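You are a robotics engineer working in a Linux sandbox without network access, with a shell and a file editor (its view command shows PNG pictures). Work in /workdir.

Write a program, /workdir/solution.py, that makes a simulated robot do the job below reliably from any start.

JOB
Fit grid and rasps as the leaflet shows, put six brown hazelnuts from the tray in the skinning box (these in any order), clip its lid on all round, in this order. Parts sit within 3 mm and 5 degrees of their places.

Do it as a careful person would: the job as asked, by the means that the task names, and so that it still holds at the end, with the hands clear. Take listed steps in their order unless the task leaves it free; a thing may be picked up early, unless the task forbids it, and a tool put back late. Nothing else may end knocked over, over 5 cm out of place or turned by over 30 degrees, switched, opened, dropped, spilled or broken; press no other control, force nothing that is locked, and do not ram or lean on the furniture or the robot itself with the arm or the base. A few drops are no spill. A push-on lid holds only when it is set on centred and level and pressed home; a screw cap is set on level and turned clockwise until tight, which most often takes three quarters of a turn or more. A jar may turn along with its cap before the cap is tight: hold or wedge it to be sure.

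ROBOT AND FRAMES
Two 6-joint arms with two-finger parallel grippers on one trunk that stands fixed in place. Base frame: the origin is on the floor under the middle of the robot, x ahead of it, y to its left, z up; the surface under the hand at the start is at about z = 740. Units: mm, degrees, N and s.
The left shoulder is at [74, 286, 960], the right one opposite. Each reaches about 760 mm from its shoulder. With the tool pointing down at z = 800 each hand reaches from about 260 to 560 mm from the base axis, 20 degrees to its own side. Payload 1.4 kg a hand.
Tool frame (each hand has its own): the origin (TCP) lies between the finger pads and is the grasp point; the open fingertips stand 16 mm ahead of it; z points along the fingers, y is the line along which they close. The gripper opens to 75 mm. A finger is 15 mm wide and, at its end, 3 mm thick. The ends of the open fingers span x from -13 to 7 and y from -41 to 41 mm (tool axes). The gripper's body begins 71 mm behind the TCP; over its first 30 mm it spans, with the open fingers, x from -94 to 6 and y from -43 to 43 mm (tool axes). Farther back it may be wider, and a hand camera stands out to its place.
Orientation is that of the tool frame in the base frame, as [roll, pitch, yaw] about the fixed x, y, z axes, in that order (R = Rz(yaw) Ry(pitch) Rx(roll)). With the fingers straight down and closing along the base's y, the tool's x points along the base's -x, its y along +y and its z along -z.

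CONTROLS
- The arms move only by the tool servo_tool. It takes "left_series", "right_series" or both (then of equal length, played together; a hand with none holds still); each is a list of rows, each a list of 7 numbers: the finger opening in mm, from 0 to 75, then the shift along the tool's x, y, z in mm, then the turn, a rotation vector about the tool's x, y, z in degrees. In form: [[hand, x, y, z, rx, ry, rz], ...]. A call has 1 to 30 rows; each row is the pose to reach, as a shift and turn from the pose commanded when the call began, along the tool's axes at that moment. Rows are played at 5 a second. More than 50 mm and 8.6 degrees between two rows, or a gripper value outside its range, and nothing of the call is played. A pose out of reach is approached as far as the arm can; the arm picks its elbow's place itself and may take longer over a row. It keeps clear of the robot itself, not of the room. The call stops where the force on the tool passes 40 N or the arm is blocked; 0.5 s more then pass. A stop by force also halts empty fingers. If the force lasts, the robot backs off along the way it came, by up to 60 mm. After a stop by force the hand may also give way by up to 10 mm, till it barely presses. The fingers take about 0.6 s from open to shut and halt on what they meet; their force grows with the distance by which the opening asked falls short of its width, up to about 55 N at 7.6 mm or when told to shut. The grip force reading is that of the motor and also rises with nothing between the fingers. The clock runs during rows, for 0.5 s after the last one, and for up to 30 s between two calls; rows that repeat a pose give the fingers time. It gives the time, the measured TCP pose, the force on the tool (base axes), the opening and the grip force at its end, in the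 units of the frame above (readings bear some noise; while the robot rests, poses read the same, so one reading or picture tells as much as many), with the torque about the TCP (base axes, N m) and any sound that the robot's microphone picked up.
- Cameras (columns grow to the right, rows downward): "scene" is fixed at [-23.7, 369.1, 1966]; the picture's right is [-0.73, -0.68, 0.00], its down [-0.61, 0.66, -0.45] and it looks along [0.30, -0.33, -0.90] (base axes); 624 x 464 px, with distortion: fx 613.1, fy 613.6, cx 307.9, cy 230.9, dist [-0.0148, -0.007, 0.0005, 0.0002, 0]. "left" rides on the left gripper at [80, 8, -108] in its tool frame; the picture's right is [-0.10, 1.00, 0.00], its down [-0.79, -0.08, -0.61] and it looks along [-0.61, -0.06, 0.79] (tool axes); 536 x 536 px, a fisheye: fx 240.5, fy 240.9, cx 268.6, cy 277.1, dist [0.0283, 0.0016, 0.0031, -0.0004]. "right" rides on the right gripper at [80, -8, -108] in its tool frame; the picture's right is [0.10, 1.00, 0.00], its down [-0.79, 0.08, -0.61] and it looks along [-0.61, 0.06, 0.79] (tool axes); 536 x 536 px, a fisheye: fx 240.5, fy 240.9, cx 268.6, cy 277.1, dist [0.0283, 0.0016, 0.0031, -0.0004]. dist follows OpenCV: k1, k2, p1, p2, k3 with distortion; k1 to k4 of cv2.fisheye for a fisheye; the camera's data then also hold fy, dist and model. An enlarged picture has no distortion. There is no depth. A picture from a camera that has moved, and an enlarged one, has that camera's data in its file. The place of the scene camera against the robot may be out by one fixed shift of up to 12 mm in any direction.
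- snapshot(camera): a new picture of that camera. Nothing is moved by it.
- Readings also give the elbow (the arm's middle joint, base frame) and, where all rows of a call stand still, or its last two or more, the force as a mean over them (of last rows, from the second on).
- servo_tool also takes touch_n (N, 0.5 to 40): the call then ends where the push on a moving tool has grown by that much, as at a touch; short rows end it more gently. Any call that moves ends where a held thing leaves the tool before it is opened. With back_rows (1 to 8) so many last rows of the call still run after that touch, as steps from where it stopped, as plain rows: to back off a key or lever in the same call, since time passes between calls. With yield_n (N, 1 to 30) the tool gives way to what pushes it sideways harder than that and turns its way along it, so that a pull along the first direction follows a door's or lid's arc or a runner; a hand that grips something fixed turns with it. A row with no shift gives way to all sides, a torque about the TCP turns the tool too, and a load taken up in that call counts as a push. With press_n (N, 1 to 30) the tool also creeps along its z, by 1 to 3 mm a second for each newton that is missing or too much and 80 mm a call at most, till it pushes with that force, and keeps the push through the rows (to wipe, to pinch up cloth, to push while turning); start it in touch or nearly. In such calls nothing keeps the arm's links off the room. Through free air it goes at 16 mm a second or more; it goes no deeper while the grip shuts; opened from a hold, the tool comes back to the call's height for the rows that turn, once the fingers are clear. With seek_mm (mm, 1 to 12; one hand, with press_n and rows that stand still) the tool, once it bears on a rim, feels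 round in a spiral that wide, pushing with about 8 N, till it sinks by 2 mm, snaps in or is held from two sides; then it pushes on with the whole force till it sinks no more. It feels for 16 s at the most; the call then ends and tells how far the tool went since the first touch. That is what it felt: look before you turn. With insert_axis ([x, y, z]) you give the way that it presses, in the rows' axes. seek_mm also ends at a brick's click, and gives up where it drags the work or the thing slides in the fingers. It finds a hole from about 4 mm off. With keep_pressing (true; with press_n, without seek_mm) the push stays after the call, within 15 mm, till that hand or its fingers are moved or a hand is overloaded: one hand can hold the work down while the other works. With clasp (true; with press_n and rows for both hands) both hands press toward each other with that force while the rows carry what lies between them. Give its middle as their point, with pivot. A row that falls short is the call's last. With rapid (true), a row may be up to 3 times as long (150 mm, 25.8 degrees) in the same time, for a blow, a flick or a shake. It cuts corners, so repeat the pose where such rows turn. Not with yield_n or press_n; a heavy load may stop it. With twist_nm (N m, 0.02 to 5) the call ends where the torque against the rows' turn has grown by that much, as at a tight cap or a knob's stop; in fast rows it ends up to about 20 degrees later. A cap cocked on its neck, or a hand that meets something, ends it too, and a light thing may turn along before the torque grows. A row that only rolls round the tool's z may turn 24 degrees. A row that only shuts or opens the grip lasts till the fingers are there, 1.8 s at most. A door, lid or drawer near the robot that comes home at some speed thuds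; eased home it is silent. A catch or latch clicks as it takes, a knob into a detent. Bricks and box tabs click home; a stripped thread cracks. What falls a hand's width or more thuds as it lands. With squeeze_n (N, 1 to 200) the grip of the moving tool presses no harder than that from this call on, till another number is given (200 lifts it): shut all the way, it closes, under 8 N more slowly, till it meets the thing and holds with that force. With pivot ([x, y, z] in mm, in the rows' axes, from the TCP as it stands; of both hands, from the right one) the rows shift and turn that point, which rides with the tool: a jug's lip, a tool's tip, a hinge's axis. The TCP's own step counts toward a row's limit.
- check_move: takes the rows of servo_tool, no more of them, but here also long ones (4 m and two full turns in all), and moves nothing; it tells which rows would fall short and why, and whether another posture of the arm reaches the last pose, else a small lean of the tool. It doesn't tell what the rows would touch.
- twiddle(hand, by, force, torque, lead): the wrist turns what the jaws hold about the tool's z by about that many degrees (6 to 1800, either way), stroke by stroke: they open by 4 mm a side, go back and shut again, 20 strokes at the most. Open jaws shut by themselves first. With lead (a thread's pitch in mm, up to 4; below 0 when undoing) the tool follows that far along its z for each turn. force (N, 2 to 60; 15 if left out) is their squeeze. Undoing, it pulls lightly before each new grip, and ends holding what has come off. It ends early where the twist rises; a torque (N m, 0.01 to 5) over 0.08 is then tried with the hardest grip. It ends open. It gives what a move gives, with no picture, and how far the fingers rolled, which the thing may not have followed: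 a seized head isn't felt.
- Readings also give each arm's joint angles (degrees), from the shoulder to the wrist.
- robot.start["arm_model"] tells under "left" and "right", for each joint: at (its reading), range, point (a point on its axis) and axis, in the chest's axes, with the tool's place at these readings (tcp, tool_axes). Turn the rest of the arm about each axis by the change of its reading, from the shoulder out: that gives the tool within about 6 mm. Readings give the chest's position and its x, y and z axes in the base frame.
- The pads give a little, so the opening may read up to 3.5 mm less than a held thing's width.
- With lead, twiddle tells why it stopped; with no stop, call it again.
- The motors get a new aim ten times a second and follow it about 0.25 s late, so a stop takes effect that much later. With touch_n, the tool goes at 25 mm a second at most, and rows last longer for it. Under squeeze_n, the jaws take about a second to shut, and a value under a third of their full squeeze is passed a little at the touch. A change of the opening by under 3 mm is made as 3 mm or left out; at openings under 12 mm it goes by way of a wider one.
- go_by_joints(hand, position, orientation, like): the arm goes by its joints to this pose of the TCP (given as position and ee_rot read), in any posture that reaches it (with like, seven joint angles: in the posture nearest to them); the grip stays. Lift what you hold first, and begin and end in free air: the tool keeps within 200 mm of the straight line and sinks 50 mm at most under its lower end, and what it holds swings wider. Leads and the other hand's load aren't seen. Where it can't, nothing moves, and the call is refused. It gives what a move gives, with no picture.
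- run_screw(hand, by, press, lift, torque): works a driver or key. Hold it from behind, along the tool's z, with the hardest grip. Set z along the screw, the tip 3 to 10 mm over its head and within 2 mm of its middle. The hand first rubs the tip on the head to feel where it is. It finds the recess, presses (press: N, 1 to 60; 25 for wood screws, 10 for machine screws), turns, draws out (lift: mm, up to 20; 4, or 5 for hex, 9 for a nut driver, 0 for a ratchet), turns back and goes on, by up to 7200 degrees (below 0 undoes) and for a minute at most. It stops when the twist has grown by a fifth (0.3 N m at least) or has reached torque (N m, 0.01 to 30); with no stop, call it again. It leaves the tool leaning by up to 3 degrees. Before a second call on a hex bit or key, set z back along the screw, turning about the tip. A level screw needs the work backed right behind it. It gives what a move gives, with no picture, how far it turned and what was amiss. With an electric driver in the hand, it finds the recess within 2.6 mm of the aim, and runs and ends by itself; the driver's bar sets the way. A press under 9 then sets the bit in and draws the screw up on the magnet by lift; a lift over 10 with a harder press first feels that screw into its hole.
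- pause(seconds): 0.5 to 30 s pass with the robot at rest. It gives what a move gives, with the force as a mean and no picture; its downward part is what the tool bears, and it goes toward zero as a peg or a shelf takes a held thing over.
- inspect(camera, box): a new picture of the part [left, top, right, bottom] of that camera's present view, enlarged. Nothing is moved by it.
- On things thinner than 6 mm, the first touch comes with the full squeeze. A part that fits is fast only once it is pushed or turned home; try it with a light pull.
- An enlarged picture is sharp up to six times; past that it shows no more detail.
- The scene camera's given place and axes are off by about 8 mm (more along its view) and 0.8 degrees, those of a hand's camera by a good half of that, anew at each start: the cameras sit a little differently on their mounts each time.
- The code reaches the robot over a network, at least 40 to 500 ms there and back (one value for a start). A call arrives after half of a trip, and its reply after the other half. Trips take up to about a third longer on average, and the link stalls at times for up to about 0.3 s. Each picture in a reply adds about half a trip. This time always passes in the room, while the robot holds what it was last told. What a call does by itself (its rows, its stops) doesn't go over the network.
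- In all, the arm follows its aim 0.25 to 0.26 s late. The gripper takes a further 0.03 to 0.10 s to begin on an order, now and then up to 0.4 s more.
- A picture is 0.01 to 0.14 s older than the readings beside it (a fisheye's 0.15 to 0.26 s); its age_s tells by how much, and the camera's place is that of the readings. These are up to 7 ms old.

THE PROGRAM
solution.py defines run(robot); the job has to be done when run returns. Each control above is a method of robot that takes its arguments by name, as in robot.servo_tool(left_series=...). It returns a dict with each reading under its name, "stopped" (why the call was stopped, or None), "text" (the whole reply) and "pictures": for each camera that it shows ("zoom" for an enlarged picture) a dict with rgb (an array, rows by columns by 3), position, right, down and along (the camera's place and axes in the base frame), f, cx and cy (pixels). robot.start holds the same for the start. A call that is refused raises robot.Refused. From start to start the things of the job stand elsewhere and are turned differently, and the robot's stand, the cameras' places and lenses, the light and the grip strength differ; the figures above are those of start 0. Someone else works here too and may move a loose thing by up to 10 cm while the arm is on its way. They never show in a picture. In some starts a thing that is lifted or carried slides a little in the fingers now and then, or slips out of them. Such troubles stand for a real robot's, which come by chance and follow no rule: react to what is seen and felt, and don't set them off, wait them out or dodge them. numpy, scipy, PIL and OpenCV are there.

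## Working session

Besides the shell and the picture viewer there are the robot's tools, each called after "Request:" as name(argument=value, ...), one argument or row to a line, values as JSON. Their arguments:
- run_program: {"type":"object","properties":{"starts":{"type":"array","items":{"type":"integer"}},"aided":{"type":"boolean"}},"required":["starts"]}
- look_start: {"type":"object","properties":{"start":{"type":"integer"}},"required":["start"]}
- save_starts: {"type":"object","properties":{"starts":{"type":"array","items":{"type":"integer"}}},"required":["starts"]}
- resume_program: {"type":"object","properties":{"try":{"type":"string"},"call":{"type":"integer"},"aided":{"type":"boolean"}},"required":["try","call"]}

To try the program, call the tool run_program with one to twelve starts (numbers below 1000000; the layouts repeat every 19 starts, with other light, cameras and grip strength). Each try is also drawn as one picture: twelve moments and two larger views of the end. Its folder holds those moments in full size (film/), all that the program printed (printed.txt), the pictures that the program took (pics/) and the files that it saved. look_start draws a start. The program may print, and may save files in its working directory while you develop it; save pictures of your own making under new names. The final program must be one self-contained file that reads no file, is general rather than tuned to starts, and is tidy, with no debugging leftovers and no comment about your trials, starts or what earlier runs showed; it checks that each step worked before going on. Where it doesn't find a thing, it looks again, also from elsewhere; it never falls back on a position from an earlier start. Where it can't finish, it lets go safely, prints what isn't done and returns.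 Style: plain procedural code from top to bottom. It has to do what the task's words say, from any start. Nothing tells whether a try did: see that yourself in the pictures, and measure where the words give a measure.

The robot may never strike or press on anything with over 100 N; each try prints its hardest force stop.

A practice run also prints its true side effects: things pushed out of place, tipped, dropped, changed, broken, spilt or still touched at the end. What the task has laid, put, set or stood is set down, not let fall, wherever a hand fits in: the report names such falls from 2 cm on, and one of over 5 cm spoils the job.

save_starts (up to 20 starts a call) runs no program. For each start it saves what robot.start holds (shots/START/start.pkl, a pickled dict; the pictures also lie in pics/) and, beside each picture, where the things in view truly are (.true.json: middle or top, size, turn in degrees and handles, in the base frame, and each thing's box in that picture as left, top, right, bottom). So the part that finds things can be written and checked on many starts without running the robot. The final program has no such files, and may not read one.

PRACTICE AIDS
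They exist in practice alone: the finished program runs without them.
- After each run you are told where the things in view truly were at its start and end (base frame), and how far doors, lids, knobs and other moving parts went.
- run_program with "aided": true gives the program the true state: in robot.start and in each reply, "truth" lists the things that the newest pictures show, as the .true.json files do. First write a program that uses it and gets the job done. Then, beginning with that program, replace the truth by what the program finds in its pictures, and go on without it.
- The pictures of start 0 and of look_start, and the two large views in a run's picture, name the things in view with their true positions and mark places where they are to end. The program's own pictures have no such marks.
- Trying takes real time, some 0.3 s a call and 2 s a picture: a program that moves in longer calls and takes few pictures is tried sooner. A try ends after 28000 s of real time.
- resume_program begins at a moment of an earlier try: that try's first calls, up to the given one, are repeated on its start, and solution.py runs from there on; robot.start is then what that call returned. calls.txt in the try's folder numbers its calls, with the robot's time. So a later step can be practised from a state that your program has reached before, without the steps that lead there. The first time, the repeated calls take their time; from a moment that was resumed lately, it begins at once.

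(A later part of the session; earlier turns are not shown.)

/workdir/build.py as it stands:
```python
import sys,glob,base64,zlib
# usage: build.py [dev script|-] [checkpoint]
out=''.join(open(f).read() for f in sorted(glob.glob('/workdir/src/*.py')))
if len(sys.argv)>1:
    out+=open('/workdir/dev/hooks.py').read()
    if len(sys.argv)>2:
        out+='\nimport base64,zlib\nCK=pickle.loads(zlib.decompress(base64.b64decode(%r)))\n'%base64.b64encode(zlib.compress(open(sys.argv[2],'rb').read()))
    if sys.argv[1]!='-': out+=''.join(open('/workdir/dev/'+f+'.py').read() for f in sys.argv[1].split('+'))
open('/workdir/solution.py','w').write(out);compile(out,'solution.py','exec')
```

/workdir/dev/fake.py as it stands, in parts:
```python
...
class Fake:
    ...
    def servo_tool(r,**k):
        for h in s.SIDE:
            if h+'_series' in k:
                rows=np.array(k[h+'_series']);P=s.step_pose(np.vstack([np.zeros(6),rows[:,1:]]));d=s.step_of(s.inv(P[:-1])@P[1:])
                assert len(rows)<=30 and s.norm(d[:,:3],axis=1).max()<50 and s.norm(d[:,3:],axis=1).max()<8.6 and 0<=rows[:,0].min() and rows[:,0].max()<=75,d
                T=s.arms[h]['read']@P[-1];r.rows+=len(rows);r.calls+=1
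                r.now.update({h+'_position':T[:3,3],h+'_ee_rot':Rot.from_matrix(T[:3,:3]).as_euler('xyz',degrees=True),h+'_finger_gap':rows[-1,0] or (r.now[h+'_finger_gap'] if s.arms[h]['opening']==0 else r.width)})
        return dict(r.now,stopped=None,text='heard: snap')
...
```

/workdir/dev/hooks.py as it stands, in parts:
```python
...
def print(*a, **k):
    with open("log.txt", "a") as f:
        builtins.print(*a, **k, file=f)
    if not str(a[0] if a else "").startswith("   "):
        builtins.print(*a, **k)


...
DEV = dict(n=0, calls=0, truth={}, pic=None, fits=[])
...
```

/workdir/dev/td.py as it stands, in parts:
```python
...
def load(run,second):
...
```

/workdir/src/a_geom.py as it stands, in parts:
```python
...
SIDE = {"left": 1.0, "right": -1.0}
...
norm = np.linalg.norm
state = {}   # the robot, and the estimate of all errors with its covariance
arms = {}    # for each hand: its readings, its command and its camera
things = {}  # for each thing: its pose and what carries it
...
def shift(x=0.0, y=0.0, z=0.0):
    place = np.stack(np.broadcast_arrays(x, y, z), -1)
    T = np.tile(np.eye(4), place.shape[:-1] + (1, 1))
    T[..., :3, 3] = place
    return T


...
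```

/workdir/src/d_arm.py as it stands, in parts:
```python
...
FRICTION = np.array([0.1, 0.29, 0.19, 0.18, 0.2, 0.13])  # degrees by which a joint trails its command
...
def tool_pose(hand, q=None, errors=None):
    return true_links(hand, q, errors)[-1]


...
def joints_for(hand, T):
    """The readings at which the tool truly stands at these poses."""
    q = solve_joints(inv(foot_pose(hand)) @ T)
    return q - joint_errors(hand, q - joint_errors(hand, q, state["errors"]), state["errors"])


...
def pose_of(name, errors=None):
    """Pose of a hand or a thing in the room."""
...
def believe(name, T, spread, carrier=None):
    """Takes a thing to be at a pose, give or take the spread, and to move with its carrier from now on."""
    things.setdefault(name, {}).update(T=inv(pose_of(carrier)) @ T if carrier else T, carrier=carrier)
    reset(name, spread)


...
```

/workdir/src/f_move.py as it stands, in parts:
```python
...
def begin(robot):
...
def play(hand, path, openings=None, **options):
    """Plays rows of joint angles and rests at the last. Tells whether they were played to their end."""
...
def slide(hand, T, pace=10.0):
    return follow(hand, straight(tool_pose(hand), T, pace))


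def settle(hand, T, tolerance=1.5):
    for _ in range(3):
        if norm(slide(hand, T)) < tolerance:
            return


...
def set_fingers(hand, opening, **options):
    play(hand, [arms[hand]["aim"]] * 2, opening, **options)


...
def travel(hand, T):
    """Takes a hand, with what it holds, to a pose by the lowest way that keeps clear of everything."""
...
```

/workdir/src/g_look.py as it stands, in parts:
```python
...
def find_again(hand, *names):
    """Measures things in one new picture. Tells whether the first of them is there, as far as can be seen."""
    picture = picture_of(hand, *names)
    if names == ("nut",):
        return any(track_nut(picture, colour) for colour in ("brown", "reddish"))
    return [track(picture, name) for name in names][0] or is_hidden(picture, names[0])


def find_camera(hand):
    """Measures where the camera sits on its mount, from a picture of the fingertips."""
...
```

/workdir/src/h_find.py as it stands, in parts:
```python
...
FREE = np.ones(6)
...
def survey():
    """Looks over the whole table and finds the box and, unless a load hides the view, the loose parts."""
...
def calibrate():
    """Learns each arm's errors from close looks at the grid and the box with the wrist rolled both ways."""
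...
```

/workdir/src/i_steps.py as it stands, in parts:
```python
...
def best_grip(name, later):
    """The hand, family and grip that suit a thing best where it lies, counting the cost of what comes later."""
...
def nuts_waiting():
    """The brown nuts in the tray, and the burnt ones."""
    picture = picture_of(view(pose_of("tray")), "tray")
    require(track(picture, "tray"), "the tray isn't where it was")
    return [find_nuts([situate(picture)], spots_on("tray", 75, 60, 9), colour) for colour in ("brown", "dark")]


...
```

```bash
cd /workdir && for r in 23 24; do tail -n 3 runs/024_start$r/printed.txt; done; cat dev/x4.py; python3 - <<'E'
import pickle,glob,numpy as np
l=pickle.load(open(sorted(glob.glob('runs/024_start23/log*.pkl'))[30],'rb'))
for t in l['truth']: print(t)
E
```

```text
1 1.8s g16/16 t0 |2.5s g15/15 t0 [7]|1.9s g16/16 t1 [7]|3.0s g15/15 t1 |2.7s g15/15 t0 |2.7s g15/15 t1 |1.8s g16/16 t0 |2.8s g15/15 t0 |2.5s g15/15 t0 [6]|2.0s g16/16 t0 |2.4s g15/15 t0 [3]|2.8s g15/15 t1 
3 2.5s g15/15 t0 |2.0s g15/15 t0 |2.5s g15/15 t0 [6, 3]|2.9s g15/15 t0 |1.9s g16/16 t0 |2.0s g16/16 t0 |1.9s g16/16 t0 |2.0s g16/16 t0 |2.2s g16/16 t1 |2.7s g16/16 t0 |2.6s g16/16 t0 
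1 3.9s g17/17 t0 |3.4s g15/15 t0 |2.6s g17/17 t0 |4.6s g17/17 t0 |3.6s g16/16 t1 |4.8s g15/15 t2 [4, 5, 9]|2.7s g15/15 t1 |2.4s g16/16 t0 |2.1s g15/15 t0 |1.9s g17/17 t0 |2.9s g15/15 t1 [4, 6]
3 2.6s g15/15 t0 |2.1s g15/15 t0 |2.1s g15/15 t0 |2.1s g16/16 t0 |1.9s g16/16 t1 [8]|2.7s g16/16 t0 |2.1s g15/15 t0 |2.6s g15/15 t0 |1.9s g17/17 t0 |2.3s g15/15 t0 |1.9s g17/17 t0 [6]


def run(robot):
    begin(robot)
    r = state["robot"]
    rnd = np.random.default_rng(1)
    out = []
    shown = 0
    for hand in SIDE:
        park(OTHER[hand])
        travel(hand, shift(380, 120 * SIDE[hand], 900) @ DOWN)
        for k in range(150):
            T = shift(rnd.uniform(100, 260), SIDE[hand] * rnd.uniform(-150, 450), rnd.uniform(760, 950)) @ pinch(rnd.uniform(-120, 120), rnd.uniform(-30, 30), 16)
            q = solve_joints(inv(FOOT[hand]) @ T)
            if joint_room(q) < 2:
                continue
            step = step_of(inv(links(arms[hand]["aim"])[-1]) @ links(q)[-1])
            rep = r.check_move(**{hand + "_series": [[75.0, *step.tolist()]]})
            if shown < 5:
                shown += 1
                print({k: v for k, v in rep.items() if k != "pictures"})
            out.append((hand, arms[hand]["aim"], q, step, rep["text"]))
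    pickle.dump(out, open("probe.pkl", "wb"))
{'name': 'skinning box', 'centre': [583.0, -22.0, 775.0], 'size': [181.0, 121.0, 70.0], 'yaw': -87.0, 'tilt': 0, 'foot_top_z': [740.0, 810.0]}
{'name': 'grid', 'centre': [388.0, 24.0, 764.0], 'size': [126.0, 101.0, 48.0], 'yaw': 58.0, 'tilt': 0, 'foot_top_z': [740.0, 788.0]}
{'name': 'rasp plate', 'centre': [561.0, -183.0, 776.0], 'size': [24.0, 102.0, 56.0], 'yaw': -112.0, 'tilt': 0, 'foot_top_z': [748.0, 804.0]}
{'name': 'rasp plate', 'centre': [631.0, -283.0, 768.0], 'size': [24.0, 102.0, 56.0], 'yaw': 8.0, 'tilt': 0, 'foot_top_z': [740.0, 796.0]}
{'name': 'brown hazelnut', 'centre': [368.0, -154.0, 749.0], 'size': [17.0, 16.0, 16.0], 'yaw': 119.0, 'tilt': 26, 'foot_top_z': [737.0, 760.0]}
{'name': 'skinning box inside', 'top': [583.0, -22.0, 755.0], 'size': [136.0, 104.0], 'yaw': -87.0}
{'name': 'brown hazelnut', 'centre': [425.0, -239.0, 749.0], 'size': [17.0, 16.0, 16.0], 'yaw': 150.0, 'tilt': 26, 'foot_top_z': [738.0, 760.0]}
{'name': 'brown hazelnut', 'centre': [369.0, -237.0, 749.0], 'size': [17.0, 16.0, 16.0], 'yaw': 15.0, 'tilt': 26, 'foot_top_z': [737.0, 760.0]}
{'name': 'brown hazelnut', 'centre': [400.0, -179.0, 749.0], 'size': [17.0, 16.0, 16.0], 'yaw': -64.0, 'tilt': 26, 'foot_top_z': [738.0, 760.0]}
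{'name': 'brown hazelnut', 'centre': [430.0, -202.0, 749.0], 'size': [17.0, 16.0, 16.0], 'yaw': -101.0, 'tilt': 26, 'foot_top_z': [738.0, 760.0]}
{'name': 'skinning box lid', 'centre': [462.0, 262.0, 757.0], 'size': [179.0, 119.0, 34.0], 'yaw': 42.0, 'tilt': 0, 'foot_top_z': [740.0, 774.0]}
{'name': 'brown hazelnut', 'centre': [399.0, -219.0, 749.0], 'size': [17.0, 16.0, 16.0], 'yaw': 126.0, 'tilt': 26, 'foot_top_z': [738.0, 760.0]}
{'name': 'burnt hazelnut', 'centre': [429.0, -160.0, 749.0], 'size': [17.0, 16.0, 16.0], 'yaw': -117.0, 'tilt': 26, 'foot_top_z': [738.0, 760.0]}
{'name': 'tray', 'centre': [396.0, -200.0, 748.0], 'size': [180.0, 150.0, 16.0], 'yaw': -91.0, 'tilt': 0, 'foot_top_z': [740.0, 756.0]}
{'name': 'burnt hazelnut', 'centre': [364.0, -196.0, 749.0], 'size': [17.0, 16.0, 16.0], 'yaw': 178.0, 'tilt': 26, 'foot_top_z': [737.0, 760.0]}
{'name': 'plate rack', 'centre': [549.0, -212.0, 759.0], 'size': [110.0, 80.0, 38.0], 'yaw': -112.0, 'tilt': 0, 'foot_top_z': [740.0, 778.0]}
```

```bash
cd /workdir && cat > dev/x6.py <<'E'


def seen(h):
    state["robot"].snapshot(camera=h)
    return [(t["name"][:3], np.array(t["centre"]), t["yaw"], t["tilt"]) for t in DEV["last"] if "nut" in t["name"] or t["name"] == "tray"]


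def run(robot):
    import resource
    begin(robot)
    for hand in SIDE:
        find_camera(hand)
    survey(); calibrate()
    print("rss", resource.getrusage(0).ru_maxrss // 1000)
    out = []
    h = "right"
    sp = []
    for sq in (1, 3, 8):
        set_fingers(h, 75, squeeze_n=200)
        r = state["robot"].servo_tool(right_series=[[0, 0, 0, -2, 0, 0, 0]], squeeze_n=sq)
        sp.append(r["right_finger_gap"])
        state["robot"].servo_tool(right_series=[[30, 0, 0, 2, 0, 0, 0]])
    print("   speed", sp)
    for rnd in range(6):
        try:
            brown, burnt = nuts_waiting()
            for k in range(len(brown)):
                v = "ABCDEF"[(k + rnd) % 6]
                believe("nut", shift(*brown[k]), FREE)
                state["nuts"] = (brown + burnt)[:k] + (brown + burnt)[k + 1:]
                c = best_grip("nut", lambda h, f: 20.0 * (h == "left"))
                if not c or c[0] == "left": continue
                h, family, grip = c
                arms[h]["opening"] = 28
                travel(h, pose_of("nut") @ grip @ shift(z=-30))
                if not find_again(h, "nut"): continue
                a = [(t["name"][:3], np.array(t["centre"]), t["yaw"], t["tilt"]) for t in DEV["last"] if "nut" in t["name"] or t["name"] == "tray"]
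                T = pose_of("nut") @ grip
                T0 = T if v in "AE" else shift(z=-2) @ T
                settle(h, T0)
                z0 = (tool_pose(h) - T)[:3, 3]
                t0 = DEV["t"]
                if v == "E":
                    slide(h, shift(z=-7) @ T, 2)
                if v in "AEF":
                    set_fingers(h, 0, squeeze_n=3)
                else:
                    arm = arms[h]
                    path = joints_for(h, shift(z=np.arange(12) * (2 if v == "D" else 1)) @ T0)
                    aims = path + arm["trim"] + FRICTION * np.clip((path[-1] - arm["q"]) / 0.15, -1, 1)
                    play(h, aims, 0, squeeze_n=dict(B=1, C=3, D=8)[v])
                g, t1 = arms[h]["gap"], DEV["t"]
                slide(h, shift(z=35) @ T, 8)
                b = seen(h)
                out.append(dict(v=v, a=a, b=b, g=g, g2=arms[h]["gap"], dt=t1 - t0, T=T, z0=z0, tool=tool_pose(h), nut=pose_of("nut")[:3, 3], rnd=rnd))
                pickle.dump(out, open("picks.pkl", "wb"))
                up = max([y[1][2] for y in b]) - 749
                slide(h, shift(z=-min(up, 36) + 0.5) @ tool_pose(h) if up > 10 else shift(z=30) @ T, 8)
                set_fingers(h, 26)
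                slide(h, shift(z=35) @ T)
        except RuntimeError as e:
            print("   ", e)
        things.pop("nut", None)
E
python3 build.py x6 && (nohup sh -c 'while true; do echo $(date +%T) $(free -m | sed -n 2p) $(ps -eo rss,comm | grep -i python | awk "{printf \"%d \", \$1/1000}"); sleep 3; done' > /tmp/mem.txt 2>&1 &) ; sleep 1; cat /tmp/mem.txt
```

```text
05:02:26 Mem: 3984 366 1206 13 2648 3618 15
```

Request:
run_program(
  starts=[0,1,2,4,5,6,7,8,12,14,15,17],
  aided=true,
)

```text
start 0: the program ran to its end; ended at 878 s after 426 calls; force stops 0; side effects: skin burnt1 was pushed out of place; skin burnt2 was pushed out of place; picture: runs/025_start0/film.png
truly, at the start (base frame, mm): skinning box middle [437.0, 41.0, 775.0], turned -90.0 degrees; grid middle [281.0, 40.0, 764.0], turned -85.0 degrees; rasp plate middle [491.0, -122.0, 776.0], turned -110.0 degrees; rasp plate middle [471.0, -179.0, 776.0], turned -110.0 degrees; brown hazelnut middle [352.0, -242.0, 749.0], turned 151.0 degrees; skinning box inside top [437.0, 41.0, 755.0], turned -90.0 degrees; brown hazelnut middle [295.0, -240.0, 749.0], turned 16.0 degrees; brown hazelnut middle [356.0, -205.0, 749.0], turned -100.0 degrees; brown hazelnut middle [325.0, -222.0, 749.0], turned 127.0 degrees; brown hazelnut middle [326.0, -182.0, 749.0], turned -63.0 degrees; brown hazelnut middle [295.0, -158.0, 749.0], turned 124.0 degrees; skinning box lid middle [464.0, 268.0, 757.0], turned -174.0 degrees; burnt hazelnut middle [290.0, -200.0, 749.0], turned 179.0 degrees; tray middle [322.0, -203.0, 748.0], turned -90.0 degrees; burnt hazelnut middle [354.0, -163.0, 749.0], turned -116.0 degrees; skinning box right clip middle [361.0, 257.0, 746.0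], turned to 0.0 degrees (shut 0.0, open 90.0)
truly, at the end (base frame, mm): skinning box middle [437.0, 41.0, 775.0], turned -90.0 degrees; grid middle [281.0, 40.0, 764.0], turned -85.0 degrees; rasp plate middle [491.0, -122.0, 776.0], turned -110.0 degrees; rasp plate middle [471.0, -179.0, 776.0], turned -110.0 degrees; brown hazelnut middle [351.0, -189.0, 750.0], turned -12.0 degrees; skinning box inside top [437.0, 41.0, 755.0], turned -90.0 degrees; brown hazelnut middle [354.0, -249.0, 749.0], turned 126.0 degrees; brown hazelnut middle [301.0, -150.0, 749.0], turned 105.0 degrees; brown hazelnut middle [322.0, -225.0, 750.0], turned -178.0 degrees; brown hazelnut middle [298.0, -213.0, 749.0], turned -88.0 degrees; brown hazelnut middle [353.0, -227.0, 749.0], turned -161.0 degrees; skinning box lid middle [464.0, 268.0, 757.0], turned -174.0 degrees; burnt hazelnut middle [378.0, -196.0, 749.0], turned 136.0 degrees; tray middle [328.0, -198.0, 748.0], turned -91.0 degrees; burnt hazelnut middle [277.0, -217.0, 749.0], turned 131.0 degrees; plate rack middle [481.0, -153.0, 759.0], turned -110.0 degrees
truly, parts that move: skinning box right clip turns from 0 (shut) to 90 (open) degrees: 0 at the start, 0 to 0 on the way, 0 at the end; skinning box back clip turns from 0 (shut) to 90 (open) degrees: 0 at the start, 0 to 0 on the way, 0 at the end; skinning box front clip turns from 0 (shut) to 90 (open) degrees: 0 at the start, 0 to 0 on the way, 0 at the end; skinning box left clip turns from 0 (shut) to 90 (open) degrees: 0 at the start, 0 to 0 on the way, 0 at the end
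rss 506

start 1: the program ran to its end; ended at 887 s after 423 calls; force stops 0; side effects: none; picture: runs/025_start1/film.png
truly, at the start (base frame, mm): skinning box middle [485.0, 71.0, 775.0], turned -88.0 degrees; grid middle [296.0, 96.0, 764.0], turned -172.0 degrees; rasp plate middle [482.0, -102.0, 776.0], turned -90.0 degrees; rasp plate middle [482.0, -162.0, 776.0], turned -90.0 degrees; brown hazelnut middle [306.0, -121.0, 749.0], turned -59.0 degrees; skinning box inside top [485.0, 71.0, 755.0], turned -88.0 degrees; brown hazelnut middle [280.0, -182.0, 749.0], turned 20.0 degrees; brown hazelnut middle [309.0, -160.0, 749.0], turned 132.0 degrees; brown hazelnut middle [337.0, -179.0, 749.0], turned 155.0 degrees; brown hazelnut middle [339.0, -141.0, 749.0], turned -96.0 degrees; brown hazelnut middle [274.0, -99.0, 749.0], turned 128.0 degrees; skinning box lid middle [389.0, 319.0, 757.0], turned 118.0 degrees; tray middle [305.0, -142.0, 748.0], turned -85.0 degrees; burnt hazelnut middle [272.0, -141.0, 749.0], turned -177.0 degrees; burnt hazelnut middle [333.0, -99.0, 749.0], turned -112.0 degrees; skinning box back clip middle [325.0, 284.0, 746.0], turned to 0.0 degrees (shut 0.0, open 90.0)
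truly, at the end (base frame, mm): skinning box middle [485.0, 71.0, 775.0], turned -88.0 degrees; grid middle [296.0, 96.0, 764.0], turned -172.0 degrees; rasp plate middle [482.0, -102.0, 776.0], turned -90.0 degrees; rasp plate middle [482.0, -162.0, 776.0], turned -90.0 degrees; brown hazelnut middle [358.0, -181.0, 749.0], turned 169.0 degrees; skinning box inside top [485.0, 71.0, 755.0], turned -88.0 degrees; brown hazelnut middle [273.0, -83.0, 749.0], turned 178.0 degrees; brown hazelnut middle [297.0, -157.0, 749.0], turned -17.0 degrees; brown hazelnut middle [321.0, -152.0, 749.0], turned 119.0 degrees; brown hazelnut middle [295.0, -111.0, 749.0], turned 83.0 degrees; brown hazelnut middle [340.0, -163.0, 749.0], turned -178.0 degrees; skinning box lid middle [389.0, 319.0, 757.0], turned 118.0 degrees; tray middle [315.0, -137.0, 748.0], turned -86.0 degrees; burnt hazelnut middle [272.0, -151.0, 749.0], turned 119.0 degrees; burnt hazelnut middle [346.0, -101.0, 749.0], turned -129.0 degrees; plate rack middle [482.0, -134.0, 759.0], turned -90.0 degrees
truly, parts that move: skinning box back clip turns from 0 (shut) to 90 (open) degrees: 0 at the start, 0 to 0 on the way, 0 at the end; skinning box left clip turns from 0 (shut) to 90 (open) degrees: 0 at the start, 0 to 0 on the way, 0 at the end; skinning box front clip turns from 0 (shut) to 90 (open) degrees: 0 at the start, 0 to 0 on the way, 0 at the end; skinning box right clip turns from 0 (shut) to 90 (open) degrees: 0 at the start, 0 to 0 on the way, 0 at the end
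rss 502

start 2: the simulator could not run this start; take another

start 4: the program ran to its end; ended at 832 s after 405 calls; force stops 0; side effects: skin burnt1 was pushed out of place; picture: runs/025_start4/film.png
truly, at the start (base frame, mm): skinning box middle [583.0, -22.0, 775.0], turned -87.0 degrees; grid middle [388.0, 24.0, 764.0], turned 58.0 degrees; rasp plate middle [561.0, -183.0, 776.0], turned -112.0 degrees; rasp plate middle [631.0, -283.0, 768.0], turned 8.0 degrees; brown hazelnut middle [399.0, -219.0, 749.0], turned 126.0 degrees; skinning box inside top [583.0, -22.0, 755.0], turned -87.0 degrees; brown hazelnut middle [425.0, -239.0, 749.0], turned 150.0 degrees; brown hazelnut middle [369.0, -237.0, 749.0], turned 15.0 degrees; brown hazelnut middle [400.0, -179.0, 749.0], turned -64.0 degrees; brown hazelnut middle [370.0, -154.0, 749.0], turned 123.0 degrees; brown hazelnut middle [430.0, -202.0, 749.0], turned -101.0 degrees; skinning box lid middle [462.0, 262.0, 757.0], turned 42.0 degrees; skinning box back clip middle [412.0, 316.0, 746.0], turned to 0.0 degrees (shut 0.0, open 90.0); skinning box left clip middle [385.0, 192.0, 746.0], turned to 0.0 degrees (shut 0.0, open 90.0); skinning box right clip middle [538.0, 331.0, 746.0], turned to 0.0 degrees (shut 0.0, open 90.0); skinning box front clip middle [511.0, 207.0, 746.0], turned to 0.0 degrees (shut 0.0, open 90.0)
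truly, at the end (base frame, mm): skinning box middle [583.0, -22.0, 775.0], turned -87.0 degrees; grid middle [388.0, 24.0, 764.0], turned 58.0 degrees; rasp plate middle [561.0, -183.0, 776.0], turned -112.0 degrees; rasp plate middle [631.0, -283.0, 768.0], turned 8.0 degrees; brown hazelnut middle [453.0, -233.0, 749.0], turned 176.0 degrees; skinning box inside top [583.0, -22.0, 755.0], turned -87.0 degrees; brown hazelnut middle [458.0, -210.0, 749.0], turned -174.0 degrees; brown hazelnut middle [418.0, -219.0, 749.0], turned 141.0 degrees; brown hazelnut middle [390.0, -158.0, 749.0], turned 117.0 degrees; brown hazelnut middle [419.0, -258.0, 749.0], turned 131.0 degrees; brown hazelnut middle [394.0, -267.0, 750.0], turned 47.0 degrees; skinning box lid middle [462.0, 262.0, 757.0], turned 42.0 degrees; tray middle [414.0, -205.0, 748.0], turned -92.0 degrees; burnt hazelnut middle [367.0, -222.0, 749.0], turned 139.0 degrees; burnt hazelnut middle [441.0, -162.0, 749.0], turned -116.0 degrees; plate rack middle [549.0, -212.0, 759.0], turned -112.0 degrees
truly, parts that move: skinning box back clip turns from 0 (shut) to 90 (open) degrees: 0 at the start, 0 to 0 on the way, 0 at the end; skinning box left clip turns from 0 (shut) to 90 (open) degrees: 0 at the start, 0 to 0 on the way, 0 at the end; skinning box right clip turns from 0 (shut) to 90 (open) degrees: 0 at the start, 0 to 0 on the way, 0 at the end; skinning box front clip turns from 0 (shut) to 90 (open) degrees: 0 at the start, 0 to 0 on the way, 0 at the end
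rss 506

start 5: the program ran to its end; ended at 986 s after 454 calls; force stops 0; side effects: skin burnt2 was pushed out of place; skin burnt1 was pushed out of place; picture: runs/025_start5/film.png
truly, at the start (base frame, mm): skinning box middle [609.0, -21.0, 775.0], turned -94.0 degrees; grid middle [442.0, 63.0, 764.0], turned -143.0 degrees; rasp plate middle [649.0, -188.0, 768.0], turned 93.0 degrees; rasp plate middle [650.0, -285.0, 776.0], turned -86.0 degrees; brown hazelnut middle [433.0, -265.0, 749.0], turned -141.0 degrees; skinning box inside top [609.0, -21.0, 755.0], turned -94.0 degrees; brown hazelnut middle [454.0, -232.0, 749.0], turned 32.0 degrees; brown hazelnut middle [474.0, -200.0, 749.0], turned -5.0 degrees; brown hazelnut middle [515.0, -258.0, 749.0], turned 111.0 degrees; brown hazelnut middle [511.0, -201.0, 749.0], turned -114.0 degrees; brown hazelnut middle [493.0, -230.0, 749.0], turned -138.0 degrees; skinning box lid middle [525.0, 284.0, 757.0], turned -156.0 degrees; burnt hazelnut middle [432.0, -206.0, 749.0], turned -21.0 degrees; burnt hazelnut middle [475.0, -267.0, 749.0], turned -86.0 degrees; tray middle [475.0, -234.0, 748.0], turned 5.0 degrees; skinning box front clip middle [495.0, 351.0, 746.0], turned to 0.0 degrees (shut 0.0, open 90.0)
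truly, at the end (base frame, mm): skinning box middle [609.0, -21.0, 775.0], turned -94.0 degrees; grid middle [442.0, 63.0, 764.0], turned -143.0 degrees; rasp plate middle [649.0, -188.0, 768.0], turned 93.0 degrees; rasp plate middle [650.0, -285.0, 776.0], turned -86.0 degrees; brown hazelnut middle [536.0, -236.0, 749.0], turned 136.0 degrees; skinning box inside top [609.0, -21.0, 755.0], turned -94.0 degrees; brown hazelnut middle [490.0, -184.0, 750.0], turned -77.0 degrees; brown hazelnut middle [500.0, -241.0, 749.0], turned -179.0 degrees; brown hazelnut middle [454.0, -206.0, 750.0], turned -19.0 degrees; brown hazelnut middle [533.0, -220.0, 749.0], turned 176.0 degrees; brown hazelnut middle [447.0, -257.0, 749.0], turned -117.0 degrees; skinning box lid middle [525.0, 284.0, 757.0], turned -156.0 degrees; tray middle [493.0, -227.0, 748.0], turned 7.0 degrees; burnt hazelnut middle [508.0, -272.0, 749.0], turned -151.0 degrees; burnt hazelnut middle [469.0, -184.0, 749.0], turned -86.0 degrees; plate rack middle [648.0, -257.0, 759.0], turned -86.0 degrees
truly, parts that move: skinning box front clip turns from 0 (shut) to 90 (open) degrees: 0 at the start, 0 to 0 on the way, 0 at the end; skinning box right clip turns from 0 (shut) to 90 (open) degrees: 0 at the start, 0 to 0 on the way, 0 at the end; skinning box back clip turns from 0 (shut) to 90 (open) degrees: 0 at the start, 0 to 0 on the way, 0 at the end; skinning box left clip turns from 0 (shut) to 90 (open) degrees: 0 at the start, 0 to 0 on the way, 0 at the end
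rss 512

start 6: the program ran to its end; ended at 870 s after 426 calls; force stops 0; side effects: skin burnt2 was pushed out of place; picture: runs/025_start6/film.png
truly, at the start (base frame, mm): skinning box middle [438.0, -22.0, 775.0], turned -95.0 degrees; grid middle [285.0, -59.0, 764.0], turned -176.0 degrees; rasp plate middle [464.0, -190.0, 768.0], turned 111.0 degrees; rasp plate middle [475.0, -320.0, 768.0], turned 88.0 degrees; brown hazelnut middle [334.0, -238.0, 749.0], turned -100.0 degrees; skinning box inside top [438.0, -22.0, 755.0], turned -95.0 degrees; brown hazelnut middle [304.0, -215.0, 749.0], turned -63.0 degrees; brown hazelnut middle [273.0, -273.0, 749.0], turned 16.0 degrees; brown hazelnut middle [303.0, -255.0, 749.0], turned 127.0 degrees; brown hazelnut middle [273.0, -191.0, 749.0], turned 124.0 degrees; brown hazelnut middle [330.0, -275.0, 749.0], turned 151.0 degrees; skinning box lid middle [420.0, 217.0, 757.0], turned -125.0 degrees; burnt hazelnut middle [268.0, -233.0, 749.0], turned 179.0 degrees; tray middle [300.0, -236.0, 748.0], turned -90.0 degrees; skinning box right clip middle [360.0, 132.0, 746.0], turned to 0.0 degrees (shut 0.0, open 90.0); burnt hazelnut middle [332.0, -196.0, 749.0], turned -116.0 degrees
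truly, at the end (base frame, mm): skinning box middle [438.0, -22.0, 775.0], turned -95.0 degrees; grid middle [285.0, -59.0, 764.0], turned -176.0 degrees; rasp plate middle [464.0, -190.0, 768.0], turned 111.0 degrees; rasp plate middle [475.0, -320.0, 768.0], turned 88.0 degrees; brown hazelnut middle [302.0, -148.0, 749.0], turned 150.0 degrees; skinning box inside top [438.0, -22.0, 755.0], turned -95.0 degrees; brown hazelnut middle [287.0, -240.0, 749.0], turned -33.0 degrees; brown hazelnut middle [330.0, -218.0, 749.0], turned 160.0 degrees; brown hazelnut middle [327.0, -261.0, 749.0], turned 119.0 degrees; brown hazelnut middle [339.0, -201.0, 749.0], turned -159.0 degrees; brown hazelnut middle [344.0, -151.0, 749.0], turned 69.0 degrees; skinning box lid middle [420.0, 217.0, 757.0], turned -125.0 degrees; tray middle [316.0, -217.0, 748.0], turned -94.0 degrees; burnt hazelnut middle [282.0, -212.0, 749.0], turned 161.0 degrees; burnt hazelnut middle [303.0, -165.0, 750.0], turned -130.0 degrees; plate rack middle [485.0, -245.0, 759.0], turned -90.0 degrees
truly, parts that move: skinning box right clip turns from 0 (shut) to 90 (open) degrees: 0 at the start, 0 to 0 on the way, 0 at the end; skinning box front clip turns from 0 (shut) to 90 (open) degrees: 0 at the start, 0 to 0 on the way, 0 at the end; skinning box back clip turns from 0 (shut) to 90 (open) degrees: 0 at the start, 0 to 0 on the way, 0 at the end; skinning box left clip turns from 0 (shut) to 90 (open) degrees: 0 at the start, 0 to 0 on the way, 0 at the end
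rss 509

start 7: the program did not end by itself; ended at 142 s after 63 calls; force stops 0; side effects: none; picture: runs/025_start7/film.png
truly, at the start (base frame, mm): skinning box middle [435.0, -76.0, 775.0], turned -1.0 degrees; grid middle [334.0, 91.0, 764.0], turned -24.0 degrees; rasp plate middle [281.0, -78.0, 768.0], turned -14.0 degrees; rasp plate middle [487.0, -275.0, 776.0], turned -113.0 degrees; brown hazelnut middle [339.0, -291.0, 749.0], turned 154.0 degrees; skinning box inside top [435.0, -76.0, 755.0], turned -1.0 degrees; brown hazelnut middle [277.0, -211.0, 749.0], turned 127.0 degrees; brown hazelnut middle [309.0, -233.0, 749.0], turned -60.0 degrees; brown hazelnut middle [282.0, -293.0, 749.0], turned 19.0 degrees; brown hazelnut middle [341.0, -254.0, 749.0], turned -97.0 degrees; brown hazelnut middle [311.0, -273.0, 749.0], turned 131.0 degrees; skinning box lid middle [382.0, 259.0, 757.0], turned -14.0 degrees; burnt hazelnut middle [274.0, -253.0, 749.0], turned -178.0 degrees; tray middle [307.0, -254.0, 748.0], turned -86.0 degrees; burnt hazelnut middle [337.0, -212.0, 749.0], turned -113.0 degrees; plate rack middle [498.0, -249.0, 759.0], turned -113.0 degrees
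truly, at the end (base frame, mm): skinning box middle [435.0, -76.0, 775.0], turned -1.0 degrees; grid middle [334.0, 91.0, 764.0], turned -24.0 degrees; rasp plate middle [281.0, -78.0, 768.0], turned -14.0 degrees; rasp plate middle [487.0, -275.0, 776.0], turned -113.0 degrees; brown hazelnut middle [339.0, -291.0, 749.0], turned 154.0 degrees; skinning box inside top [435.0, -76.0, 755.0], turned -1.0 degrees; brown hazelnut middle [277.0, -211.0, 749.0], turned 127.0 degrees; brown hazelnut middle [309.0, -233.0, 749.0], turned -60.0 degrees; brown hazelnut middle [282.0, -293.0, 749.0], turned 19.0 degrees; brown hazelnut middle [341.0, -254.0, 749.0], turned -97.0 degrees; brown hazelnut middle [311.0, -273.0, 749.0], turned 131.0 degrees; skinning box lid middle [382.0, 259.0, 757.0], turned -14.0 degrees; burnt hazelnut middle [337.0, -212.0, 749.0], turned -113.0 degrees; burnt hazelnut middle [274.0, -253.0, 749.0], turned -178.0 degrees; tray middle [307.0, -254.0, 748.0], turned -86.0 degrees; skinning box front clip middle [365.0, 188.0, 746.0], turned to 0.0 degrees (shut 0.0, open 90.0)
truly, parts that move: skinning box front clip turns from 0 (shut) to 90 (open) degrees: 0 at the start, 0 to 0 on the way, 0 at the end; skinning box left clip turns from 0 (shut) to 90 (open) degrees: 0 at the start, 0 to 0 on the way, 0 at the end; skinning box back clip turns from 0 (shut) to 90 (open) degrees: 0 at the start, 0 to 0 on the way, 0 at the end; skinning box right clip turns from 0 (shut) to 90 (open) degrees: 0 at the start, 0 to 0 on the way, 0 at the end

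start 8: the program ran to its end; ended at 692 s after 299 calls; force stops 0; side effects: skin burnt2 was pushed out of place; skin burnt1 was pushed out of place; picture: runs/025_start8/film.png
truly, at the start (base frame, mm): skinning box middle [463.0, -83.0, 775.0], turned 74.0 degrees; grid middle [288.0, -99.0, 764.0], turned -105.0 degrees; rasp plate middle [465.0, -223.0, 768.0], turned -81.0 degrees; rasp plate middle [474.0, -330.0, 776.0], turned -88.0 degrees; brown hazelnut middle [270.0, -264.0, 749.0], turned 125.0 degrees; skinning box inside top [463.0, -83.0, 755.0], turned 74.0 degrees; brown hazelnut middle [333.0, -309.0, 749.0], turned -99.0 degrees; brown hazelnut middle [329.0, -346.0, 749.0], turned 152.0 degrees; brown hazelnut middle [302.0, -287.0, 749.0], turned -62.0 degrees; brown hazelnut middle [272.0, -346.0, 749.0], turned 17.0 degrees; brown hazelnut middle [302.0, -327.0, 749.0], turned 129.0 degrees; skinning box lid middle [328.0, 214.0, 757.0], turned -120.0 degrees; burnt hazelnut middle [266.0, -305.0, 749.0], turned -180.0 degrees; tray middle [299.0, -308.0, 748.0], turned -88.0 degrees; burnt hazelnut middle [330.0, -267.0, 749.0], turned -115.0 degrees; skinning box right clip middle [277.0, 124.0, 746.0], turned to 0.0 degrees (shut 0.0, open 90.0)
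truly, at the end (base frame, mm): skinning box middle [463.0, -83.0, 775.0], turned 74.0 degrees; grid middle [288.0, -99.0, 764.0], turned -105.0 degrees; rasp plate middle [465.0, -223.0, 768.0], turned -81.0 degrees; rasp plate middle [474.0, -330.0, 776.0], turned -88.0 degrees; brown hazelnut middle [316.0, -345.0, 749.0], turned 135.0 degrees; skinning box inside top [463.0, -83.0, 755.0], turned 74.0 degrees; brown hazelnut middle [363.0, -368.0, 749.0], turned 173.0 degrees; brown hazelnut middle [319.0, -264.0, 749.0], turned -86.0 degrees; brown hazelnut middle [282.0, -288.0, 749.0], turned 108.0 degrees; brown hazelnut middle [346.0, -366.0, 749.0], turned 179.0 degrees; brown hazelnut middle [317.0, -385.0, 749.0], turned 88.0 degrees; skinning box lid middle [328.0, 214.0, 757.0], turned -120.0 degrees; burnt hazelnut middle [356.0, -324.0, 749.0], turned 166.0 degrees; tray middle [309.0, -319.0, 748.0], turned -89.0 degrees; burnt hazelnut middle [257.0, -320.0, 749.0], turned 108.0 degrees; plate rack middle [474.0, -302.0, 759.0], turned -88.0 degrees
truly, parts that move: skinning box right clip turns from 0 (shut) to 90 (open) degrees: 0 at the start, 0 to 0 on the way, 0 at the end; skinning box back clip turns from 0 (shut) to 90 (open) degrees: 0 at the start, 0 to 0 on the way, 0 at the end; skinning box front clip turns from 0 (shut) to 90 (open) degrees: 0 at the start, 0 to 0 on the way, 0 at the end; skinning box left clip turns from 0 (shut) to 90 (open) degrees: 0 at the start, 0 to 0 on the way, 0 at the end
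rss 505

start 12: the simulator could not run this start; take another

start 14: the simulator could not run this start; take another

start 15: the simulator could not run this start; take another

start 17: the program did not end by itself; ended at 150 s after 64 calls; force stops 0; side effects: none; picture: runs/025_start17/film.png
truly, at the start (base frame, mm): skinning box middle [525.0, -15.0, 775.0], turned -86.0 degrees; grid middle [376.0, -75.0, 764.0], turned -177.0 degrees; rasp plate middle [583.0, -194.0, 776.0], turned -85.0 degrees; rasp plate middle [584.0, -236.0, 776.0], turned 100.0 degrees; brown hazelnut middle [430.0, -224.0, 749.0], turned -62.0 degrees; skinning box inside top [525.0, -15.0, 755.0], turned -86.0 degrees; brown hazelnut middle [457.0, -284.0, 749.0], turned 152.0 degrees; brown hazelnut middle [400.0, -283.0, 749.0], turned 17.0 degrees; brown hazelnut middle [430.0, -264.0, 749.0], turned 128.0 degrees; brown hazelnut middle [399.0, -201.0, 749.0], turned 125.0 degrees; brown hazelnut middle [461.0, -247.0, 749.0], turned -99.0 degrees; skinning box lid middle [485.0, 242.0, 757.0], turned 113.0 degrees; burnt hazelnut middle [394.0, -243.0, 749.0], turned 180.0 degrees; tray middle [427.0, -245.0, 748.0], turned -89.0 degrees; burnt hazelnut middle [458.0, -204.0, 749.0], turned -115.0 degrees; skinning box back clip middle [417.0, 213.0, 746.0], turned to 0.0 degrees (shut 0.0, open 90.0)
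truly, at the end (base frame, mm): skinning box middle [525.0, -15.0, 775.0], turned -86.0 degrees; grid middle [376.0, -75.0, 764.0], turned -177.0 degrees; rasp plate middle [583.0, -194.0, 776.0], turned -85.0 degrees; rasp plate middle [584.0, -236.0, 776.0], turned 100.0 degrees; brown hazelnut middle [430.0, -224.0, 749.0], turned -62.0 degrees; skinning box inside top [525.0, -15.0, 755.0], turned -86.0 degrees; brown hazelnut middle [457.0, -284.0, 749.0], turned 152.0 degrees; brown hazelnut middle [400.0, -283.0, 749.0], turned 17.0 degrees; brown hazelnut middle [430.0, -264.0, 749.0], turned 128.0 degrees; brown hazelnut middle [399.0, -201.0, 749.0], turned 125.0 degrees; brown hazelnut middle [461.0, -247.0, 749.0], turned -99.0 degrees; skinning box lid middle [485.0, 242.0, 757.0], turned 113.0 degrees; plate rack middle [586.0, -226.0, 759.0], turned -85.0 degrees; burnt hazelnut middle [458.0, -204.0, 749.0], turned -115.0 degrees; tray middle [427.0, -245.0, 748.0], turned -89.0 degrees; burnt hazelnut middle [394.0, -243.0, 749.0], turned 180.0 degrees
truly, parts that move: skinning box back clip turns from 0 (shut) to 90 (open) degrees: 0 at the start, 0 to 0 on the way, 0 at the end; skinning box left clip turns from 0 (shut) to 90 (open) degrees: 0 at the start, 0 to 0 on the way, 0 at the end; skinning box right clip turns from 0 (shut) to 90 (open) degrees: 0 at the start, 0 to 0 on the way, 0 at the end; skinning box front clip turns from 0 (shut) to 90 (open) degrees: 0 at the start, 0 to 0 on the way, 0 at the end
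rss 508
```

```bash
cd /workdir; awk 'NR%12==0' /tmp/mem.txt | cut -d' ' -f1,4,8- | head -40; sort -k4 -n /tmp/mem.txt | tail -3; tail -n 5 runs/025_start7/log.txt; tail -n 3 runs/025_start7/calls.txt; cat runs/025_start7/printed.txt; df -h /workdir | tail -1; dmesg 2>/dev/null | tail -5
```

```text
05:02:59 359 3625 15
05:03:35 714 3270 15 15 133 15 133 16 133 16 133
05:04:12 1990 1994 15 15 369 15 353 16 331 16 329 15 133 15 132 16 133 16 133
05:04:49 2640 1344 15 15 261 15 281 16 262 16 219 15 393 15 387 16 380 16 372 15 169 15 59 10
05:05:25 2726 1258 15 16 261 16 282 16 262 16 219 15 370 15 370 16 306 16 304 15 141 15 137 15 136 16 137
05:06:02 3361 622 15 16 261 16 282 16 262 16 219 15 230 15 370 16 306 16 304 15 354 15 341 15 325 16 332
05:06:39 3513 470 15 16 292 16 369 16 293 16 294 15 230 16 371 16 306 16 304 15 354 15 372 15 270 16 296
05:07:16 3763 221 15 15 367 16 397 16 368 16 368 15 228 16 368 16 304 16 302 16 351 16 370 16 268 16 294
05:07:53 3856 127 14 12 402 12 12 431 13 436 12 333 10 373 10 371 10 276 12 316 13 339 13 236 13 259
05:14:11 3688 296 14 12 426 12 421 12 12 359 12 327 12 311 12 311 12 327 12 327 12 311 12 354
05:14:49 3639 344 14 12 229 12 249 12 439 12 440 12 363 12 432 12 345 12 335 12 321 12 337
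05:15:26 3924 60 14 12 229 12 249 12 439 12 443 12 437 12 436 12 440 12 352 12 368 12 444
05:22:41 2435 1549 14 7 218 7 237 7 431 7 425 7 423 7 430
05:23:17 1828 2156 14 7 226 7 246 7 283 7 280 7 277 7 278
05:23:53 1853 2131 14 7 226 7 246 7 283 7 280 7 277 7 278
05:24:30 1855 2128 14 7 229 7 246 7 283 7 280 7 277 7 278
05:25:06 1859 2125 14 7 229 7 248 7 283 7 280 7 277 7 279
05:25:42 1865 2119 14 7 229 7 248 7 283 7 280 7 277 7 279
05:26:18 1868 2116 14 7 229 7 248 7 284 7 280 7 278 7 279
05:26:55 1863 2120 14 7 229 7 248 7 284 7 280 7 278 7 279
05:27:31 1871 2113 14 7 229 7 248 7 284 7 280 7 278 7 279
05:28:07 1864 2119 14 7 229 7 248 7 284 7 280 7 278 7 279
05:28:44 1867 2117 14 7 229 7 248 7 284 7 280 7 278 7 279
05:29:20 1869 2115 14 7 229 7 248 7 284 7 280 7 278 7 279
05:29:56 1869 2115 14 7 229 7 248 7 284 7 280 7 278 7 279
05:30:32 1867 2117 14 7 229 7 248 7 284 7 280 7 278 7 279
05:31:09 1866 2118 14 7 229 7 248 7 284 7 280 7 278 7 279
05:31:45 1869 2115 14 7 229 7 248 7 284 7 280 7 278 7 279
05:32:21 1871 2113 14 7 229 7 248 7 284 7 280 7 278 7 279
05:32:58 1870 2114 14 7 229 7 248 7 284 7 280 7 278 7 279
05:33:34 1863 2121 14 7 229 7 248 7 284 7 280 7 278 7 279
05:34:10 1864 2120 14 7 229 7 248 7 284 7 280 7 278 7 279
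05:34:46 1864 2120 14 7 229 7 248 7 284 7 280 7 278 7 279
05:35:22 1865 2119 14 7 229 7 248 7 284 7 280 7 278 7 279
05:35:59 1618 2365 14 7 229 7 248 7 284 7 280 7 7 279
05:36:35 1602 2382 14 7 229 7 248 7 284 7 280 7 279
05:37:11 1601 2383 14 7 229 7 248 7 284 7 280 7 279
05:37:47 1602 2382 14 7 229 7 248 7 284 7 280 7 279
05:38:24 1603 2380 14 7 229 7 248 7 284 7 280 7 279
05:39:00 1398 2586 14 7 7 248 7 284 7 280 7 279
05:07:37 Mem: 3984 3951 106 13 102 33 14 11 334 11 426 11 341 11 343 11 327 11 327 11 330 11 238 11 310 11 330 11 226 11 253
05:15:29 Mem: 3984 3964 105 13 77 20 14 12 229 12 249 12 439 12 443 12 437 12 435 12 440 12 352 12 368 12 516
05:08:05 Mem: 3984 3965 102 13 81 19 14 12 435 12 502 12 508 12 333 10 303 10 389 10 319 12 285 12 339 13 235 12 258
    63 r first rasp: ok 0.83/35 s1 -0.1 -0.6 -0.4 0.3 0.0 -0.0
    63 r first rasp: NO 0.00/0 s-1 -0.0 0.0 -0.0 0.0 -0.0 -0.0
    63 r first rasp: ok 1.00/19 s5 -3.9 2.3 -1.8 -2.4 3.6 -0.1
    63 r first rasp: ok 1.00/40 s8 0.2 1.7 0.7 2.3 0.8 -0.1
    63 r first rasp: ok 1.00/37 s3 0.2 -1.8 0.6 0.5 0.3 -0.1
61 139.1 s servo_tool
62 142.0 s servo_tool
63 142.1 s snapshot
/dev/vda        252G  8.0G   74G  10% /
```

```bash
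cd /workdir && grep -h speed runs/025*/log.txt; cat > dev/tk.py <<'E'
import pickle,glob,sys,numpy as np
from numpy.linalg import norm
R={}
for f in sorted(glob.glob(f'/workdir/runs/{sys.argv[1]}*/picks.pkl')):
    for p in pickle.load(open(f,'rb')):
        a,b=p['a'],p['b']
        tr=max([norm(x[1]-y[1]) for x in a for y in b if x[0]==y[0]=='tra']+[0])
        n=m=0
        for x in a:
            if x[0]=='tra' or norm((x[1]-p['nut'])[:2])<13: continue
            ys=[y for y in b if y[0]==x[0] and y[1][2]<755 and norm(y[1]-x[1])<14]
            if not ys: continue
            y=min(ys,key=lambda y:norm(y[1]-x[1])); n+=1
            m+= abs(x[3]-y[3])+abs((x[2]-y[2]+180)%360-180)>10 or norm(y[1]-x[1])>tr+3.5
        R.setdefault(p['v'],[]).append((n,m,m>0,tr,p['g2']<8,p['dt'],max(y[1][2] for y in b)-p['tool'][2,3]))
for v in sorted(R):
    r=np.array(R[v],float); print(v,'picks',len(r),'neigh',r[:,0].sum(),'rolled',r[:,1].sum(),'picks w roll',r[:,2].sum(),'tray',r[:,3].mean().round(2),'missed',r[:,4].sum(),'dt',r[:,5].mean().round(1),'nut-tcp',np.percentile(r[r[:,4]==0,6],[10,50,90]).round(1))
E
python3 dev/tk.py 025
```

```text
   speed [58.5, 55.9, 49.9]
   speed [64.8, 46.8, 61.6]
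   speed [60.0, 57.0, 49.8]
   speed [60.9, 64.3, 66.0]
   speed [59.8, 59.8, 61.9]
   speed [62.9, 62.9, 60.1]
   speed [53.9, 52.5, 60.0]
A picks 30 neigh 206.0 rolled 7.0 picks w roll 5.0 tray 0.58 missed 0.0 dt 2.6 nut-tcp [-13.2 -12.  -11.2]
B picks 31 neigh 209.0 rolled 18.0 picks w roll 14.0 tray 0.64 missed 1.0 dt 3.7 nut-tcp [-13.  -12.2 -11.3]
C picks 29 neigh 195.0 rolled 23.0 picks w roll 15.0 tray 1.06 missed 2.0 dt 3.5 nut-tcp [-12.8 -12.2 -11.4]
D picks 31 neigh 211.0 rolled 25.0 picks w roll 15.0 tray 0.73 missed 0.0 dt 3.5 nut-tcp [-14.9 -13.1 -11.9]
E picks 33 neigh 228.0 rolled 25.0 picks w roll 17.0 tray 0.98 missed 0.0 dt 4.7 nut-tcp [-12.8 -11.8 -10.7]
F picks 30 neigh 207.0 rolled 26.0 picks w roll 15.0 tray 1.16 missed 1.0 dt 2.4 nut-tcp [-12.9 -11.8 -10.8]
```

```bash
cd /workdir && python3 - <<'E'
import pickle,glob,numpy as np
np.set_printoptions(precision=1,suppress=True)
for f in sorted(glob.glob('runs/025*/picks.pkl')):
    P=pickle.load(open(f,'rb'))
    print(f[9:17],*[f"{v}: z0 {np.median([p['z0'][2] for p in P if p['v']==v]):.1f} n {np.median([max(y[1][2] for y in p['b'])-p['tool'][2,3] for p in P if p['v']==v]):.1f};" for v in 'AEF'], 'tilt',np.median([np.degrees(np.arccos(-p['T'][2,2])) for p in P]).round(),'Tz',np.median([p['T'][2,3] for p in P]))
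E
grep "   >" runs/025_start0/log.txt | sed -n 20,50p; cat src/c_vision.py | sed -n '/^def find_nuts/,$p'
```

```text
start0/p A: z0 0.3 n -11.9; E: z0 -0.4 n -11.9; F: z0 -0.6 n -12.1; tilt 0.0 Tz 760.9891837222897
start1/p A: z0 -0.0 n -11.7; E: z0 0.2 n -11.2; F: z0 -1.0 n -11.8; tilt 0.0 Tz 760.9867023059612
start4/p A: z0 0.3 n -12.1; E: z0 0.1 n -12.8; F: z0 0.1 n -13.1; tilt 0.0 Tz 760.9742839822904
start5/p A: z0 -0.0 n -11.9; E: z0 0.5 n -12.1; F: z0 -0.6 n -11.8; tilt 0.0 Tz 761.0044170207412
start6/p A: z0 -0.1 n -11.9; E: z0 0.1 n -11.0; F: z0 -1.3 n -10.9; tilt 0.0 Tz 760.985970486883
start8/p A: z0 -0.0 n -12.4; E: z0 0.0 n -11.6; F: z0 0.1 n -10.9; tilt 0.0 Tz 760.9856692372487
   > 118 r miss -0.2 -0.5 -0.6 gap 16.5
   > 120 r miss 0.6 0.1 0.0 gap 26.5
   > 123 r miss -0.6 0.2 1.4 gap 26.5
   > 124 r miss -0.5 0.2 1.5 gap 26.5
   > 125 r miss -0.3 0.2 1.3 gap 26.5
   > 127 r miss 0.0 0.2 -0.8 gap 15.6
   > 129 r miss -0.5 -0.2 -0.8 gap 15.6
   > 131 r miss 0.5 -0.2 0.0 gap 25.6
   > 136 r miss -0.6 0.7 1.1 gap 28.6
   > 138 r miss 0.3 0.4 -0.6 gap 16.0
   > 140 r miss -0.4 -0.3 -0.4 gap 16.0
   > 142 r miss -0.5 -0.3 0.4 gap 26.0
   > 145 r miss 0.1 -0.4 1.1 gap 27.9
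   > 147 r miss 0.8 -0.0 -0.4 gap 16.8
   > 149 r miss -0.7 0.1 -0.8 gap 16.8
   > 151 r miss 0.4 0.5 0.4 gap 25.8
   > 154 r miss -3.1 -0.7 1.9 gap 28.7
   > 155 r miss -0.5 -0.2 2.3 gap 28.8
   > 156 r miss -0.5 -0.8 2.0 gap 28.8
   > 158 r miss 0.7 -0.4 -1.8 gap 15.4
   > 160 r miss -1.2 -0.1 -0.5 gap 15.4
   > 162 r miss -0.3 -0.1 0.1 gap 26.4
   > 165 r miss -0.1 -0.5 -0.6 gap 26.4
   > 166 r miss -0.1 -0.2 5.7 gap 26.4
   > 168 r miss 0.9 0.6 1.0 gap 16.0
   > 170 r miss -1.4 -0.8 0.1 gap 16.0
   > 172 r miss 0.9 0.2 0.1 gap 26.0
   > 175 r miss -0.5 0.7 1.5 gap 28.0
   > 176 r miss -0.2 0.3 1.4 gap 28.0
   > 178 r miss -0.2 0.0 -1.0 gap 15.5
   > 180 r miss -0.4 -0.6 -0.2 gap 15.5
def find_nuts(pictures, places, colour, least=0.4):
    """Those of the places at which a ball of the colour stands out from what is round it, the clearest first."""
    scores = np.zeros(len(places))
    turn = np.arange(0, 360, 30)[:, None, None]
    for picture in pictures:
        shown = in_view(picture, places, solids_of(things.keys() & RASPS, picture["pose"], 3))[1]
        rays = apply(inv(picture["pose"]), places[shown])
        across = unit(np.cross(rays, (0, 1, 0)))
        circle = cos(turn) * across + sin(turn) * unit(np.cross(rays, across))
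        like = colour_map(picture, colour)
        core, inner, outer = (sample(like, project(picture, rays + radius * circle)) for radius in (3, 6.5, 10.5))
        contrast = 0.5 * (inner - outer).mean(0) + 0.5 * np.quantile(inner - outer, 0.35, axis=0)
        scores[shown] = np.maximum(scores[shown], contrast * ramp((core + inner).mean(0), 0.9, 1.2))
    found = []
    while scores.max() > least:
        near = norm(places - places[scores.argmax()], axis=1)
        found.append(places[(near < 5) & (scores > 0.85 * scores.max())].mean(0))
        scores[near < 13] = 0
    return found
```

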